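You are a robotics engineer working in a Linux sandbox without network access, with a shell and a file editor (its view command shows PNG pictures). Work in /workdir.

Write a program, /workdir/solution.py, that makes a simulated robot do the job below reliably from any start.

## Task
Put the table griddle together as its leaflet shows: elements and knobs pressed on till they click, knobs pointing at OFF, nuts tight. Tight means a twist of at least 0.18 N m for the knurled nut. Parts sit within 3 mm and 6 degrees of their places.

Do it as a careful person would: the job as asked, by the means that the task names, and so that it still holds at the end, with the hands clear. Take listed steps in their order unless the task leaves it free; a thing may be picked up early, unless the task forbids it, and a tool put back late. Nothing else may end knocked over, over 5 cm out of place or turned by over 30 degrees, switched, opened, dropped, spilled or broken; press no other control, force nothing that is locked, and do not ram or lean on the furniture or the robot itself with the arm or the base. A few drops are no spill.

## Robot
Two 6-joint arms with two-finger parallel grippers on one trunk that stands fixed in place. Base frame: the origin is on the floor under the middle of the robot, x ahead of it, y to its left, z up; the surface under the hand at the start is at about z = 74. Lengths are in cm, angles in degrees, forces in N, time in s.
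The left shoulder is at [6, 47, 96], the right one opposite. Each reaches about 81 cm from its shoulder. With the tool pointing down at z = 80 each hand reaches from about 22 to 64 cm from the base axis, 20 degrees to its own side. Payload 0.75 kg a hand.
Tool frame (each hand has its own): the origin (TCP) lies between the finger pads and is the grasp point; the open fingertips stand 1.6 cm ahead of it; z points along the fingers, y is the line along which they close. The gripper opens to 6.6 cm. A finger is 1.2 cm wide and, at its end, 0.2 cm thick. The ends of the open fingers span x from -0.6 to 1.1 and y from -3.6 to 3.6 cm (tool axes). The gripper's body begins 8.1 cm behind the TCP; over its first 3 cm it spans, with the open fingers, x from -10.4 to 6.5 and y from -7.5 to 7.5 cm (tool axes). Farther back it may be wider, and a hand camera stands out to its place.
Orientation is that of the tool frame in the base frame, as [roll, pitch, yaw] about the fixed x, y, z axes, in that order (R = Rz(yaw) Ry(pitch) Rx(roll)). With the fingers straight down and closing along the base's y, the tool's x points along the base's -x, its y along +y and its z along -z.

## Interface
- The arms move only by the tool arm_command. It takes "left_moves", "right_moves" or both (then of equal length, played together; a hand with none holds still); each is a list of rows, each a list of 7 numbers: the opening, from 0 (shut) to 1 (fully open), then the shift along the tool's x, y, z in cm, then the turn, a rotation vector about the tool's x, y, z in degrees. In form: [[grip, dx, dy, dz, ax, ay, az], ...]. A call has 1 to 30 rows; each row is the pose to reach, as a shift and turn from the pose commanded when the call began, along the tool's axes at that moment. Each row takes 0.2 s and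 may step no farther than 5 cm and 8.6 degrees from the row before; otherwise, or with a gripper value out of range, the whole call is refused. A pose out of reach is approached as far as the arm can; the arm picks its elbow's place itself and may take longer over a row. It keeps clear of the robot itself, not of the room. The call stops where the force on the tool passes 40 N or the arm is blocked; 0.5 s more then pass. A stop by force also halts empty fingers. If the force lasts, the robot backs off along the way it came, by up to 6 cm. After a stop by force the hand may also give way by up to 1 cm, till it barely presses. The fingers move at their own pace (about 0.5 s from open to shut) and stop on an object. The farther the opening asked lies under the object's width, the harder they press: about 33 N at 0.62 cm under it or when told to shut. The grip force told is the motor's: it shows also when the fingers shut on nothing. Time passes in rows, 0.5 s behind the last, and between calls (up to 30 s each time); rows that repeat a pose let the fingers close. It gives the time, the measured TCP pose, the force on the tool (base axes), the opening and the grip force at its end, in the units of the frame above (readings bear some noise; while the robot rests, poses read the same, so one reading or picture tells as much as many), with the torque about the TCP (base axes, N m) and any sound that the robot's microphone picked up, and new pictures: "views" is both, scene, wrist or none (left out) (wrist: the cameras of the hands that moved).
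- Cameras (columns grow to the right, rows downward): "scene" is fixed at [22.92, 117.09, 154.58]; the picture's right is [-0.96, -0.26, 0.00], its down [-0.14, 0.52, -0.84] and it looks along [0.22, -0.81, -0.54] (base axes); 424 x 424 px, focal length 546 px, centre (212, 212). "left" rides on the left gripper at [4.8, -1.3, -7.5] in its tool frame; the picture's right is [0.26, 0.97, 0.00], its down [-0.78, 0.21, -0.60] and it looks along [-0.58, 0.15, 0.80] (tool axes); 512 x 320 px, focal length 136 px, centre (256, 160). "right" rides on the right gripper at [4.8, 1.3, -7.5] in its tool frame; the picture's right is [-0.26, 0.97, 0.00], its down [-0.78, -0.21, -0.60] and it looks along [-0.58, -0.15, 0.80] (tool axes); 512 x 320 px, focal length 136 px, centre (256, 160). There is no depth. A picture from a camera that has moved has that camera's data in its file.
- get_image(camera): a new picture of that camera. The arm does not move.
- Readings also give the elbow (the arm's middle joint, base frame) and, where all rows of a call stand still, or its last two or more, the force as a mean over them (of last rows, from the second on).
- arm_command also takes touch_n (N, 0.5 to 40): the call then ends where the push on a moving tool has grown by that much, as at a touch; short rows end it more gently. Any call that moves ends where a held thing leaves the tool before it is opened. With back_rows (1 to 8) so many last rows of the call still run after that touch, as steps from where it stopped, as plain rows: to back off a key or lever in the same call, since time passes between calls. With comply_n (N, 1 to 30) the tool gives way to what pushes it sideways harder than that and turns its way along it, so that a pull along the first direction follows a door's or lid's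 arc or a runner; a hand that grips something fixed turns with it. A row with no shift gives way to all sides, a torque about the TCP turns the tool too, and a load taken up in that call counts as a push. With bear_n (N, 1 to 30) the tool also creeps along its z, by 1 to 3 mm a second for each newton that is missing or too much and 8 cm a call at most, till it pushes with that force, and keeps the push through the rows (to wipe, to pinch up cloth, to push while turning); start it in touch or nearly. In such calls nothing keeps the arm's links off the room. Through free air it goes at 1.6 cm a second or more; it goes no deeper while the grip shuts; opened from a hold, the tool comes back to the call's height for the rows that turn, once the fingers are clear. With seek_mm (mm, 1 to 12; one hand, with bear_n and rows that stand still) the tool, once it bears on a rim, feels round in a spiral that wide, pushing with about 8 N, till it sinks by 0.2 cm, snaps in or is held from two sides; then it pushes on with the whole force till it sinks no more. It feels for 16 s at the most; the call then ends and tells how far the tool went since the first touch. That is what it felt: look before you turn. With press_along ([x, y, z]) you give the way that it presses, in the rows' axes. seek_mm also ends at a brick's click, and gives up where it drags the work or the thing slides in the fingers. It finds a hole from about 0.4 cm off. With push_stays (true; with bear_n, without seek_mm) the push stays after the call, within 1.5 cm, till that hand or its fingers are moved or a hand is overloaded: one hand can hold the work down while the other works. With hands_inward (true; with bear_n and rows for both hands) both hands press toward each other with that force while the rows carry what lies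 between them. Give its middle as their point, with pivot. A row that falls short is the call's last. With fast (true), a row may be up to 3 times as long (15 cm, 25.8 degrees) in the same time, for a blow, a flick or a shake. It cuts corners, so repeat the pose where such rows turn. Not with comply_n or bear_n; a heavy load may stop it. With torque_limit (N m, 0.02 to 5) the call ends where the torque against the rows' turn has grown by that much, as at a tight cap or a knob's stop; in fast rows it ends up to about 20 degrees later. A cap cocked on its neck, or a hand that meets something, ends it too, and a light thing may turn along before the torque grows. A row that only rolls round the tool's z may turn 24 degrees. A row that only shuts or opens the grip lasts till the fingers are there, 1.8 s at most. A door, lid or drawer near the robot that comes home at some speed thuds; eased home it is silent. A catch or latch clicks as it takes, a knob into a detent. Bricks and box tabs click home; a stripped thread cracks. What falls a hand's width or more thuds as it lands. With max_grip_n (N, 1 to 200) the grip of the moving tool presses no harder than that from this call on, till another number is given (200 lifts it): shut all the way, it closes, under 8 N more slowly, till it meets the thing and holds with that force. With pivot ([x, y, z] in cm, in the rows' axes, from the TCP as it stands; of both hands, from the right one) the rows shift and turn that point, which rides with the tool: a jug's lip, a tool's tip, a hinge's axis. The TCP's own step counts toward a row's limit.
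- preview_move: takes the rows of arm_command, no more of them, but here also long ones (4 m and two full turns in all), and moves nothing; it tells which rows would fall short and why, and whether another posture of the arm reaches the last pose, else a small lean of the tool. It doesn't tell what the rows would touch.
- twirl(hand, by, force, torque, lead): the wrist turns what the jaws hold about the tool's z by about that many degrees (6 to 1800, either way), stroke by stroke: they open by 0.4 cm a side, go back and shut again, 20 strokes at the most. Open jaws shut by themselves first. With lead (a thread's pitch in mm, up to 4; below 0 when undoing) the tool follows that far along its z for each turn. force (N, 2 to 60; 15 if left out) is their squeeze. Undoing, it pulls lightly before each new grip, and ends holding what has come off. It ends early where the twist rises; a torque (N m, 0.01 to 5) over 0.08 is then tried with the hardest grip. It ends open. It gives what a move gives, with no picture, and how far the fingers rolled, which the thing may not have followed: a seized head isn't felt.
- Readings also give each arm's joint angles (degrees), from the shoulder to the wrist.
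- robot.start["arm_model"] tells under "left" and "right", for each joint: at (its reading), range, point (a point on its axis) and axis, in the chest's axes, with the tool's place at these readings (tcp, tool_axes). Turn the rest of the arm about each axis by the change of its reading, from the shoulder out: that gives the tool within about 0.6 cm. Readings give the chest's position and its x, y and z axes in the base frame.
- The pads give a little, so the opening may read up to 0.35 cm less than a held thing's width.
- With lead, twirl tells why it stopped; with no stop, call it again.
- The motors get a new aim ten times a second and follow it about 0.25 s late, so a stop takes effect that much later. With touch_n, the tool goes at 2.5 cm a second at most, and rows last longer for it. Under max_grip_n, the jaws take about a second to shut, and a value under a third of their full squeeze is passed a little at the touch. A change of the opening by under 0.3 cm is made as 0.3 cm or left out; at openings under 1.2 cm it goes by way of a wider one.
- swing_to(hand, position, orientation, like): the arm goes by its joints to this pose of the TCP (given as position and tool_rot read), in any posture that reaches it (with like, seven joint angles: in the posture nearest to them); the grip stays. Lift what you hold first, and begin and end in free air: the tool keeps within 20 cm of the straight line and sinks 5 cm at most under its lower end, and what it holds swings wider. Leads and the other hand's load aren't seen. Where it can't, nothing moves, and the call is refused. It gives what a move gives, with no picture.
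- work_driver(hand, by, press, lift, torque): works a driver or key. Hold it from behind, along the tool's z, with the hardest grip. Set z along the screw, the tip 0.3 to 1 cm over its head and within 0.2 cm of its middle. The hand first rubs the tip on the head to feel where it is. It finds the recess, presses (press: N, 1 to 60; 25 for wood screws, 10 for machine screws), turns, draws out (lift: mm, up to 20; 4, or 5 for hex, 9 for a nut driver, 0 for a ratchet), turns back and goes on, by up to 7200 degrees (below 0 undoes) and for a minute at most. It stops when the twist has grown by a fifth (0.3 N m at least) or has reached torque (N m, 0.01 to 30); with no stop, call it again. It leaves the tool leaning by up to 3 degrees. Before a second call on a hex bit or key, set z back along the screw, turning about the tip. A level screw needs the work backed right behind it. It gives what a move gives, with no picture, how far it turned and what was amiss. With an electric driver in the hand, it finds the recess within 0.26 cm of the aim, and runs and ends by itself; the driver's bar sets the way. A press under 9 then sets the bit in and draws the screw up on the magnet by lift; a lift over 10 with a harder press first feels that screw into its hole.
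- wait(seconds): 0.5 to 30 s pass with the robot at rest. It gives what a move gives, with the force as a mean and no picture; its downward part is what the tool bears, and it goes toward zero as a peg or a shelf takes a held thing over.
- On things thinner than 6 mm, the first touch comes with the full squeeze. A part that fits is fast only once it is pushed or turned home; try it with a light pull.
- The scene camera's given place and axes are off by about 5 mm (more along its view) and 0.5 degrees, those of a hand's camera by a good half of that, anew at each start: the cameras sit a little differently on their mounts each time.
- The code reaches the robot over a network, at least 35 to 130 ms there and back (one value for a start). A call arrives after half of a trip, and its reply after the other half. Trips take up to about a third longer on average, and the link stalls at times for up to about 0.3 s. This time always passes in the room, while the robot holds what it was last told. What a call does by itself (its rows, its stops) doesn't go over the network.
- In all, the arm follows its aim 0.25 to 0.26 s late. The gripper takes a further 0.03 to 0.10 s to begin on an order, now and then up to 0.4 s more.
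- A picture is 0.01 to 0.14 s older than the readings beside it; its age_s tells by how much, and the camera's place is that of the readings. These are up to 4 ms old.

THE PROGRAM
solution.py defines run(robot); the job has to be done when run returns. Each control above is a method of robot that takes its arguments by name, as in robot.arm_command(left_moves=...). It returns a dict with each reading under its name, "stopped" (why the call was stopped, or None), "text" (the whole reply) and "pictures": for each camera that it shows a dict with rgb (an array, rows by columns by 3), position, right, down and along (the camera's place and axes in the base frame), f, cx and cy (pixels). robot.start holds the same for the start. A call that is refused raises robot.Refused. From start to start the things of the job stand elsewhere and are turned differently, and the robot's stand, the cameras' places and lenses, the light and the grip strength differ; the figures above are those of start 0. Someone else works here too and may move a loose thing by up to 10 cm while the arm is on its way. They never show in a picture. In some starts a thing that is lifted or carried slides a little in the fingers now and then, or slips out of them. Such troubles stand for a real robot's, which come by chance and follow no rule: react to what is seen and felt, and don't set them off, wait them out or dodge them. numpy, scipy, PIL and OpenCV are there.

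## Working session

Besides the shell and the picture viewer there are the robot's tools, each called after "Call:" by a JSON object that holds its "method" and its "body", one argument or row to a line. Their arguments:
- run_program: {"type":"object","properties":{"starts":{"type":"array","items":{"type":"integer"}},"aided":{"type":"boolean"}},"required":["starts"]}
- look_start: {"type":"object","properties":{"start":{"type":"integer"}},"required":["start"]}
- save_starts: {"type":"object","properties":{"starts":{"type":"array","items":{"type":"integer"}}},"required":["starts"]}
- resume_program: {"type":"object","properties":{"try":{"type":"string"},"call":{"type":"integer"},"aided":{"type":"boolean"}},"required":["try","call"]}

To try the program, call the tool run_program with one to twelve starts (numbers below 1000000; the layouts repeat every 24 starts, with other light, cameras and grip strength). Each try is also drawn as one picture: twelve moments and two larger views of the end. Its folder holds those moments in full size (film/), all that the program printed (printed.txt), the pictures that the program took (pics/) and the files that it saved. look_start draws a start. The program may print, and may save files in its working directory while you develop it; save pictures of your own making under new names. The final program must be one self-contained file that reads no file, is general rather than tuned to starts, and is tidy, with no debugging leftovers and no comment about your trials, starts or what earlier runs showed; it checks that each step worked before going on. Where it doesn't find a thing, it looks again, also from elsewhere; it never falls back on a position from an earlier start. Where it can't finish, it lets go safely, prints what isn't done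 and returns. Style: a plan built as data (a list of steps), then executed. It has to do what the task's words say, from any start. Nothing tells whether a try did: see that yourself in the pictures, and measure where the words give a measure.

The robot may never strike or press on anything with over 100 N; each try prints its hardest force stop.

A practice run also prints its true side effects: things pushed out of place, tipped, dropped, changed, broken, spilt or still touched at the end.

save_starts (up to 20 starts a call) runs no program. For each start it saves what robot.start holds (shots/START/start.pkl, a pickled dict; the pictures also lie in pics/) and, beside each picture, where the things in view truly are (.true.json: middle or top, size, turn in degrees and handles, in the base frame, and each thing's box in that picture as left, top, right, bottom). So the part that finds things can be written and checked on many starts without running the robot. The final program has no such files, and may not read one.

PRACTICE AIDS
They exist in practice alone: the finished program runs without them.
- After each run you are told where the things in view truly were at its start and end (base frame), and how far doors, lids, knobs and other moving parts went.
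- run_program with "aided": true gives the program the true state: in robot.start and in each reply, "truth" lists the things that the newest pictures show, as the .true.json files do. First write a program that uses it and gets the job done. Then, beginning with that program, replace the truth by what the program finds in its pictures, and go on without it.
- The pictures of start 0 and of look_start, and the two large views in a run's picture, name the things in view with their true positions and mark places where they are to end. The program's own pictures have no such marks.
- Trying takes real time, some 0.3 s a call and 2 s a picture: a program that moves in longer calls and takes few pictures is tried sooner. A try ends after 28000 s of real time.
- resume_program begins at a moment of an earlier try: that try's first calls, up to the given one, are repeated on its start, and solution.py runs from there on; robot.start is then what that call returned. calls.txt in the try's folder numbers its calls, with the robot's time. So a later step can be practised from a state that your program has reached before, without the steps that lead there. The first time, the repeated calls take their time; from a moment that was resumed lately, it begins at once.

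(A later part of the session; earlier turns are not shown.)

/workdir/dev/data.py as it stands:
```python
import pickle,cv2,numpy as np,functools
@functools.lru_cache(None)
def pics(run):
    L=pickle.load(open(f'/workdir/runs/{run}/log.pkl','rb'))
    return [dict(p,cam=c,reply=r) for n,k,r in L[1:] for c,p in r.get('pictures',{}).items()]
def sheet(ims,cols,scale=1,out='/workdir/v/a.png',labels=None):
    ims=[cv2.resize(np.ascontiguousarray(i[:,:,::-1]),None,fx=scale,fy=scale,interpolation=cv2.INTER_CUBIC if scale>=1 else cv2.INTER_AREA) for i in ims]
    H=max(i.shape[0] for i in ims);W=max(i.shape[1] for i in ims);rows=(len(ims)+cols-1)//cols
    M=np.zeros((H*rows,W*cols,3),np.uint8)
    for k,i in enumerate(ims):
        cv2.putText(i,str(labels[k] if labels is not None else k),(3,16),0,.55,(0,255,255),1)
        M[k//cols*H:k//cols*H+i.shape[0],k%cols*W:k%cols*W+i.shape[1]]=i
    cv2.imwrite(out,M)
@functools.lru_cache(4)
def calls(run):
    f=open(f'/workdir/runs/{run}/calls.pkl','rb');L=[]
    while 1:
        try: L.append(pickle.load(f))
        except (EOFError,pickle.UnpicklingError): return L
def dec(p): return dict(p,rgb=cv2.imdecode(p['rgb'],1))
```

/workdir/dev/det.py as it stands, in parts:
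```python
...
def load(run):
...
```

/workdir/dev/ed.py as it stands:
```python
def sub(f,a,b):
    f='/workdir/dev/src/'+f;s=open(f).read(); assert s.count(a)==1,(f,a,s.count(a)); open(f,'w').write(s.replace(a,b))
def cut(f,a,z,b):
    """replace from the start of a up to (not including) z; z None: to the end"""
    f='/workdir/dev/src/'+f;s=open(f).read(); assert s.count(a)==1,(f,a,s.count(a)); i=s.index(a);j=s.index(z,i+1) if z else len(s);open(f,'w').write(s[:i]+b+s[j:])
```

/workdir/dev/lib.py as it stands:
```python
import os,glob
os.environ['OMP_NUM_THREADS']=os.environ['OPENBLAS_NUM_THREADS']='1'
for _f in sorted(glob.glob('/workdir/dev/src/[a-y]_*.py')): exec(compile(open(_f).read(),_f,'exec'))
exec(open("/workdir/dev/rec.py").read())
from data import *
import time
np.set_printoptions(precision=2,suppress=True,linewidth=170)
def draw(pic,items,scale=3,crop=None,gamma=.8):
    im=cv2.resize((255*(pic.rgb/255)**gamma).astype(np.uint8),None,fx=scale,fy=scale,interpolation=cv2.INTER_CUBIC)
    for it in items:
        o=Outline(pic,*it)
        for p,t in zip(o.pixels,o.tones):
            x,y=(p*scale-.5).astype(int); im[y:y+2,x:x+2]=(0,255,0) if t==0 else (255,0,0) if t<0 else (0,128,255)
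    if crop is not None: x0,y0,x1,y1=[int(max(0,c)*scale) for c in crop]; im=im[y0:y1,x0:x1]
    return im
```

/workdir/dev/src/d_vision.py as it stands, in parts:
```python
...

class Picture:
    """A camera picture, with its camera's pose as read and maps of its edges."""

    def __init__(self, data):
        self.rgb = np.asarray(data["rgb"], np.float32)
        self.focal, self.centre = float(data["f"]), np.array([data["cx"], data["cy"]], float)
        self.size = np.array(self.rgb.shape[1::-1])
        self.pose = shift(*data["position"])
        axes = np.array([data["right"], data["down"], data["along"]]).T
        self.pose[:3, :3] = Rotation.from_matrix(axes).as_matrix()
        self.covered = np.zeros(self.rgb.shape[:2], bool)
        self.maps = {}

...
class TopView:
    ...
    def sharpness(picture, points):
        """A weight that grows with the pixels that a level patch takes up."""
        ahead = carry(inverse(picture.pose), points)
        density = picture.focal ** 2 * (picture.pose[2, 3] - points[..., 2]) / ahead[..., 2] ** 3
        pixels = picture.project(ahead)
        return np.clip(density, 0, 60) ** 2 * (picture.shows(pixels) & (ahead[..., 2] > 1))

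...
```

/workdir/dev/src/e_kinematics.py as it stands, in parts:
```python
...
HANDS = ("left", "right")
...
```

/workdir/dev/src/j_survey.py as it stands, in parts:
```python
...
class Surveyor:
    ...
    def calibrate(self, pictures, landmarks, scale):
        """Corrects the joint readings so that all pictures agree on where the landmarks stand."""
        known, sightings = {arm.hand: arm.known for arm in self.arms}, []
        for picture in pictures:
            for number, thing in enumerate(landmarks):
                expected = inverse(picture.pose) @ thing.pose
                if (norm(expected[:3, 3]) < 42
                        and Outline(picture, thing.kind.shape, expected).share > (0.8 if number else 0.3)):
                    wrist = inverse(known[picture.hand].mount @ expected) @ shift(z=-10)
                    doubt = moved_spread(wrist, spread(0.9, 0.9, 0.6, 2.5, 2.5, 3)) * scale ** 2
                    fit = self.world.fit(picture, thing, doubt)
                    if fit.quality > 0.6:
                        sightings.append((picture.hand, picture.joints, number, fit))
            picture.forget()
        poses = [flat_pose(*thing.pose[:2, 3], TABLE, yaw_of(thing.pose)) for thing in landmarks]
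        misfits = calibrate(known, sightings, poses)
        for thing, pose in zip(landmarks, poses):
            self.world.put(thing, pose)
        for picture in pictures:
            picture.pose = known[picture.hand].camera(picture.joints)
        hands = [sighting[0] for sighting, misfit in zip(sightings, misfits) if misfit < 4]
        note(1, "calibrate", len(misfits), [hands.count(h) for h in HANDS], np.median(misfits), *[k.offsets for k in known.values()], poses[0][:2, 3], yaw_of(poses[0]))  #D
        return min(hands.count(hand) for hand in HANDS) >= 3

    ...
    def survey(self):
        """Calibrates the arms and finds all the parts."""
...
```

```bash
cd /workdir/runs; cat 013_start12/log.txt | sed 's/  */ /g'; grep -h '^[01]' 013_start1[345]/log.txt | sed 's/  */ /g' | grep -v mount
```

```text
1 [6 6s] mount [(0.61, array([ 4.98, -1.45, -7.15])), (0.6, array([ 4.98, -1.45, -7.16])), (0.62, array([ 4.97, -1.46, -7.14]))]
1 [12 13s] mount [(0.71, array([ 4.99, 1.03, -7.52])), (0.73, array([ 5. , 1.02, -7.53])), (0.74, array([ 4.99, 1.04, -7.53]))]
1 [13 13s] base 0.35 [75.16 -0.71 74.84] -90.27
1 [16 20s] base 0.59 [50.57 -1.03 74.15] -90.82
1 [74 92s] calibrate 9 [2, 7] 1.08 [-1. 0.05 -0.3 2.83 0.19 0.2 ] [ 1.14 0.05 -0.34 -2.15 -0.74 -0.64] [51.46 -0.16] -91.61
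1 [74 92s] calibrate 9 [2, 7] 0.89 [-1.02 0.06 -0.35 2.88 0.16 0.19] [ 1.12 0.06 -0.36 -2.18 -0.75 -0.63] [51.5 -0.18] -91.64
0 [74 92s] == step 1 cpu 8.87
1 [13 14s] base 0.51 [54.85 0.66 74.18] -90.74
1 [16 20s] base 0.72 [54.69 2.37 73.19] -90.5
1 [74 96s] calibrate 8 [7, 1] 1.01 [ 1.02 0.04 -0.3 -3.9 -1.18 1.18] [ 0.52 -0.05 -0.05 -2.46 -0.4 -0.49] [54.21 0.02] -91.04
1 [74 96s] calibrate 8 [7, 1] 0.85 [ 0.99 0.03 -0.28 -3.93 -1.16 1.14] [ 0.48 -0.05 -0.04 -2.42 -0.32 -0.54] [54.17 -0.02] -91.02
0 [74 96s] == step 1 cpu 8.16
1 [13 14s] base 0.57 [55.58 5.78 73.72] 95.54
1 [71 86s] calibrate 11 [7, 4] 1.19 [-0.75 -0.12 0.17 0.27 -0.2 -1.44] [-0.28 -0.12 0.2 -0.77 2.87 0.83] [54.66 4.16] 94.92
1 [71 86s] calibrate 11 [7, 4] 0.98 [-0.76 -0.13 0.2 0.25 -0.2 -1.45] [-0.28 -0.15 0.24 -0.75 2.91 0.83] [54.63 4.15] 94.92
1 [71 86s] corner [27.6 49.2] 0.0 leaflet [ 46.4 -40.8] 6.0
1 [71 86s] ribbing [np.float32(0.22050536), np.float32(6.8904)]
1 [71 86s] calibrate 29 [19, 10] 0.63 [-0.78 -0.09 0.1 0.35 -0.14 -1.52] [-0.28 -0.16 0.28 -0.81 2.85 0.84] [54.65 4.14] 94.93
0 [71 86s] == step 1 cpu 19.56
1 [13 14s] base 0.59 [56.23 -5.01 73.48] -93.28
1 [71 90s] calibrate 10 [7, 3] 1.21 [ 0.63 -0.38 0.47 -2.41 0.84 0.14] [ 0.25 -0.38 0.35 -1.46 2.02 -1.03] [55.53 -4.65] -93.41
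1 [71 90s] calibrate 11 [7, 4] 0.88 [ 0.64 -0.39 0.49 -2.44 0.84 0.15] [ 0.27 -0.4 0.4 -1.45 1.96 -1.09] [55.53 -4.64] -93.39
1 [71 90s] corner [27.6 38.8] 0.0 leaflet [ 44.8 -44.8] -9.0
1 [71 90s] ribbing [np.float32(10.124057), np.float32(0.28476328)]
1 [71 90s] calibrate 28 [14, 14] 0.7 [ 0.67 -0.38 0.46 -2.41 0.85 0.15] [ 0.27 -0.31 0.23 -1.45 1.98 -1.08] [55.56 -4.62] -93.38
0 [71 90s] == step 1 cpu 22.3
```

```bash
cd /workdir/dev; cat >> lib.py <<'E'
class Replay:
    """moves return the readings that went with the next recorded picture"""
    def __init__(s,run):
        L=calls(run);fix=lambda r:dict(r,pictures={c:dec(p) for c,p in r.get('pictures',{}).items()})
        s.start=fix(L[0][2]);s.seq=[];last=s.start;s._n=0;s.fix=fix
        for n,k,r in L[1:]:
            if n=='get_image': s.seq.append((last,r))
            elif 'clock' in r: last=r
    def get_image(s,camera): r=s.seq.pop(0)[1];s._n=r['n'];return s.fix(r)
    def arm_command(s,**k): return s.seq[0][0]
    swing_to=arm_command
E
cat > t.py <<'E'
from lib import *
import lib
ims=[]
for s in (12,13,14,15):
    w=Surveyor(Replay(f'013_start{s}'));Q=[];f0=w.world.fit
    def fit(p,t,*a):
        f=f0(p,t,*a)
        if t.name=='base': Q.append((p,f))
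        return f
    w.world.fit=fit;w.find_surroundings=None;lib.LEVEL=0
    try: w.survey()
    except (Trouble,TypeError): pass
    Q=Q[len(Q)//2:]
    for h in HANDS:
        R=[(p,f) for p,f in Q if p.hand==h];print(s,h,np.array([f.quality for p,f in R]),[int(np.median(p.rgb[~p.covered])) for p,f in R])
        if s<14: p,f=R[-3];ims.append(draw(p,[],1,gamma=1))
sheet(ims,2)
E
python t.py
```

```text
12 left [0.71 0.6  0.59 0.59 0.56 0.55 0.57 0.56] [114, 109, 109, 108, 125, 121, 141, 139]
12 right [0.77 0.7  0.7  0.7  0.66 0.71 0.63] [157, 157, 141, 129, 125, 136, 127]
13 left [0.8  0.74 0.72 0.74 0.72 0.73 0.72] [110, 99, 108, 126, 131, 129, 165]
13 right [0.65 0.55 0.6  0.57 0.52 0.54 0.48] [97, 98, 100, 102, 94, 95, 97]
14 left [0.72 0.75 0.7  0.7  0.73 0.71 0.73] [101, 105, 108, 111, 114, 117, 133]
14 right [0.65 0.61 0.62 0.61 0.58 0.6  0.59] [118, 112, 115, 112, 118, 104, 117]
15 left [0.69 0.65 0.67 0.71 0.66 0.68 0.65] [109, 106, 125, 140, 134, 138, 149]
15 right [0.67 0.56 0.64 0.61 0.54 0.6  0.54] [138, 145, 132, 147, 132, 125, 136]
```

View /workdir/v/a.png

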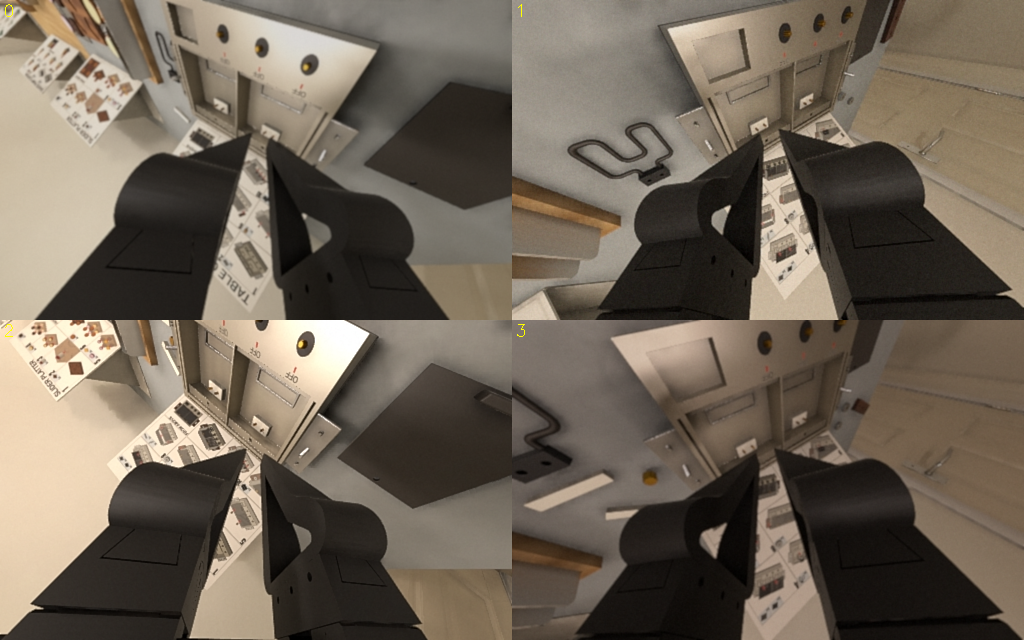

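```bash
cd /workdir/dev; cat > t.py <<'E'
from lib import *
def blur_of(rgb):
    g=rgb.mean(axis=2);m=[np.hypot(*np.gradient(i)) for i in (g,cv2.GaussianBlur(g,(0,0),1.5))]
    e=(cv2.Canny(cv2.GaussianBlur(g,(0,0),1.5).astype(np.uint8),20,40)>0);e&=m[1]>np.percentile(m[1][e],75)
    R=np.median(m[0][e]/m[1][e]);return 1.5/np.sqrt(R*R-1)
def noise_of(rgb):
    d=np.abs(cv2.sepFilter2D(rgb,-1,np.array([1,-2,1.]),np.array([1,-2,1.])))/6
    m=(rgb>60)&(rgb<220);v=np.sort(d[m]);return v[:len(v)*7//10].mean()/.47
O=[]
for s in range(24):
    d=pickle.load(open(f'/workdir/shots/{s}/start.pkl','rb'))
    for h in HANDS:
        rgb=d['pictures'][h]['rgb'].astype(np.float32);O.append((blur_of(rgb),noise_of(rgb),np.percentile(rgb,75)))
O=np.array(sorted(O));print(O[::2].T)
for s,h in ((12,'left'),(12,'right'),(13,'right')):
    P=[dec(p)['rgb'].astype(np.float32) for n,k,r in calls(f'013_start{s}') for c,p in r.get('pictures',{}).items() if c==h]
    print(np.array([(blur_of(p),noise_of(p),np.percentile(p,75)) for p in P[::2]]).T)
    F=np.mean([np.abs(np.fft.rfft(p[...,1]*np.hanning(512),axis=1))**2 for p in P],axis=(0,1));print((np.sqrt(F/192)[16::24]))
E
python t.py
```

```text
[[  0.54   0.58   0.59   0.64   0.68   0.69   0.73   0.75   0.75   0.76   0.76   0.77   0.78   0.78   0.81   0.82   0.83   0.87   0.88   0.9    0.93   0.97   1.02
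    1.07]
 [  0.95   0.94   1.01   1.15   0.74   1.42   1.37   0.62   0.83   1.15   1.07   0.96   0.7    0.75   0.98   1.14   1.22   1.09   0.76   1.35   0.54   0.73   0.65
    1.07]
 [145.   121.   117.   151.   118.   129.   141.   149.   118.   190.   118.   147.   123.   143.   134.   139.   160.   155.   161.   170.   152.   143.   129.
  150.  ]]
[[  1.12   1.11   1.11   1.11   1.1    1.11   1.1    1.11   1.1    1.14]
 [  0.47   0.44   0.49   0.46   0.46   0.47   0.47   0.48   0.51   0.5 ]
 [110.   124.   156.   131.   132.   140.   128.   138.   163.   168.  ]]
[69.73 24.47 14.34  8.4   4.84  2.72  1.48  0.83  0.6   0.49  0.47]
[[  0.83   0.83   0.84   0.84   0.86   0.84   0.84   0.85   0.81]
 [  1.22   1.16   1.15   1.19   1.11   1.2    1.18   1.23   1.21]
 [160.   164.   159.   163.   192.   174.   137.   158.   162.  ]]
[77.4  33.12 22.09 15.92 10.79  7.67  5.25  3.74  2.52  1.89  1.68]
[[  1.07   1.07   1.06   1.05   1.09   1.06   1.08   1.07   1.05]
 [  0.62   0.61   0.6    0.62   0.59   0.62   0.61   0.64   0.64]
 [126.   129.   123.   122.   128.   113.   110.   126.   113.  ]]
[53.61 23.61 13.91  8.8   4.8   2.89  1.61  1.01  0.76  0.64  0.61]
```

```bash
cd /workdir/dev; python - <<'E'
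from ed import *
sub('d_vision.py','''class Picture:
''','''def restored(rgb):
    """A picture brought to a standard brightness and, as far as it goes, sharpness."""
    grey = rgb.mean(axis=2)
    soft = cv2.GaussianBlur(grey, (0, 0), 1.5)
    slope, soft_slope = (np.hypot(*np.gradient(image)) + 1e-3 for image in (grey, soft))
    edges = cv2.Canny(soft.astype(np.uint8), 20, 40) > 0
    if edges.sum() < 100:
        return rgb
    edges &= soft_slope >= np.percentile(soft_slope[edges], 75)
    variance = 1.5 ** 2 / max(np.median(slope[edges] / soft_slope[edges]) ** 2 - 1, 1.0)
    passed = np.exp(-2 * np.pi ** 2 * max(variance - 0.5, 0) * np.fft.fftfreq(15) ** 2)
    passed = np.outer(passed, passed)
    kernel = np.fft.fftshift(np.fft.ifft2(passed / (passed ** 2 + 0.03)).real)
    gain = np.clip(150 / np.percentile(grey, 75), 0.9, 1.8)
    return np.maximum(cv2.filter2D(rgb, -1, gain * kernel / kernel.sum()), 0)


class Picture:
''')
sub('d_vision.py','self.rgb = np.asarray(data["rgb"], np.float32)','self.rgb = restored(np.asarray(data["rgb"], np.float32))')
sub('j_survey.py','if fit.quality > 0.6:','if fit.quality > 0.55:')
E
sed -i 's/(255\*(pic.rgb\/255)\*\*gamma)/(255*np.minimum(pic.rgb\/255,1)**gamma)/' lib.py
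cat > t.py <<'E'
from lib import *
import lib
ims=[]
for s in (12,13):
    w=Surveyor(Replay(f'013_start{s}'));Q=[];f0=w.world.fit
    def fit(p,t,*a):
        f=f0(p,t,*a)
        if t.name=='base': Q.append((p,f))
        return f
    w.world.fit=fit;lib.LEVEL=2;w.close_looks=None
    try: w.survey()
    except (Trouble,TypeError) as e: print(e)
    Q=Q[-len(Q)//3:]
    for h in HANDS:
        R=[(p,f) for p,f in Q if p.hand==h];print(s,h,np.array([f.quality for p,f in R]))
        p,f=R[-3];ims.append(draw(p,[],2,(130,0,386,160),gamma=1))
sheet(ims,2)
E
python t.py | grep -v mount
```

```text
base 0.35 [74.41 -4.26 73.7 ] 87.84
base 0.66 [50.57 -1.03 74.13] -90.87
calibrate 15 [8, 7] 1.38 [-0.98 -0.18  0.07  2.88 -0.11  0.27] [ 1.21  0.11 -0.45 -2.18 -0.71 -0.48] [51.45 -0.1 ] -91.71
calibrate 15 [8, 7] 1.13 [-0.99 -0.16  0.04  2.92 -0.12  0.3 ] [ 1.2   0.13 -0.47 -2.2  -0.72 -0.45] [51.48 -0.1 ] -91.74
corner [22.8 44.4] 0.0 leaflet [ 45.6 -44.8] 0.0
candidates rack [(0.31, 28.1, -41.2), (0.31, 29.0, -49.5), (0.26, 29.8, -45.9), (0.29, 29.1, -47.9), (0.62, 47.3, -37.2)]
candidates flat plate [(0.77, 49.4, 28.1), (0.76, 33.7, 27.8), (0.33, 28.9, -22.5)]
candidates heating element [(0.85, 33.9, -24.3), (0.85, 56.8, -25.9), (0.53, 24.0, -24.7)]
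candidates side handle [(0.73, 32.4, 38.9), (0.74, 49.6, 39.0), (0.56, 38.0, -41.0)]
candidates grease cup [(0.78, 28.7, -15.1), (0.28, 24.4, -28.3)]
candidates pin block [(0.83, 30.5, -6.7), (0.45, 34.6, -40.1)]
candidates ceramic rest [(0.73, 70.7, -29.6), (0.89, 36.9, -3.1), (0.39, 25.4, -30.4)]
candidates knob [(0.67, 35.9, 4.3), (0.7, 28.7, 1.7), (0.67, 35.8, 16.6), (0.09, 24.2, -32.5)]
candidates lock pin [(0.71, 37.6, -15.3), (0.68, 31.5, 8.6)]
candidates knurled nut [(0.74, 69.2, 32.0), (0.67, 64.8, 25.1), (0.16, 25.3, -29.4)]
ribbing [np.float32(0.44735894), np.float32(14.838094)]
calibrate 32 [19, 13] 1.12 [-0.99 -0.16 -0.01  3.02 -0.08  0.27] [ 1.21  0.17 -0.52 -2.24 -0.72 -0.49] [51.5  -0.08] -91.72
12 left [0.74 0.67 0.66 0.67 0.65 0.63 0.64 0.63]
12 right [0.77 0.72 0.72 0.74 0.71 0.73 0.67]
base 0.53 [54.83  0.64 74.2 ] -90.74
base 0.74 [54.7   2.37 73.2 ] -90.49
calibrate 14 [7, 7] 1.19 [ 1.17  0.04 -0.3  -3.92 -1.17  1.29] [ 0.69 -0.15  0.1  -2.71 -0.73 -0.38] [54.31  0.15] -90.99
calibrate 14 [7, 7] 1.06 [ 1.19  0.02 -0.27 -3.95 -1.16  1.27] [ 0.7  -0.15  0.09 -2.73 -0.71 -0.39] [54.3   0.15] -90.95
corner [23.6 44.4] 0.0 leaflet [ 45.6 -44.8] 0.0
candidates rack [(0.64, 52.9, -37.9), (0.28, 26.5, -18.7)]
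candidates flat plate [(0.79, 50.6, 26.1), (0.78, 34.7, 26.1), (0.42, 47.6, -28.5)]
candidates heating element [(0.82, 50.8, -26.6), (0.83, 34.8, -29.5), (0.1, 26.0, -40.3)]
candidates side handle [(0.81, 69.3, 37.3), (0.85, 37.3, 37.6), (0.44, 47.1, -42.8)]
candidates grease cup [(0.79, 37.0, -12.2), (0.28, 29.6, -24.3)]
candidates pin block [(0.81, 30.8, -7.3), (0.28, 43.6, -41.4)]
candidates ceramic rest [(0.75, 62.0, -26.3), (0.82, 54.5, -27.4), (0.42, 68.7, -16.1)]
candidates knob [(0.7, 29.4, 10.1), (0.7, 34.9, 1.1), (0.73, 38.8, 13.1), (0.07, 26.0, -40.2)]
candidates lock pin [(0.69, 27.4, -19.1), (0.66, 56.6, -20.7), (0.37, 66.3, -36.6)]
candidates knurled nut [(0.76, 71.0, 26.4), (0.75, 65.6, 27.4), (0.21, 25.3, -31.9)]
ribbing [np.float32(0.061000593), np.float32(11.698917)]
calibrate 30 [17, 13] 0.8 [ 1.18 -0.01 -0.2  -3.88 -1.16  1.18] [ 0.72 -0.13  0.05 -2.72 -0.72 -0.42] [54.3   0.17] -90.9
13 left [0.82 0.77 0.74 0.75 0.73 0.77 0.73]
13 right [0.72 0.66 0.7  0.67 0.66 0.66 0.62]
```

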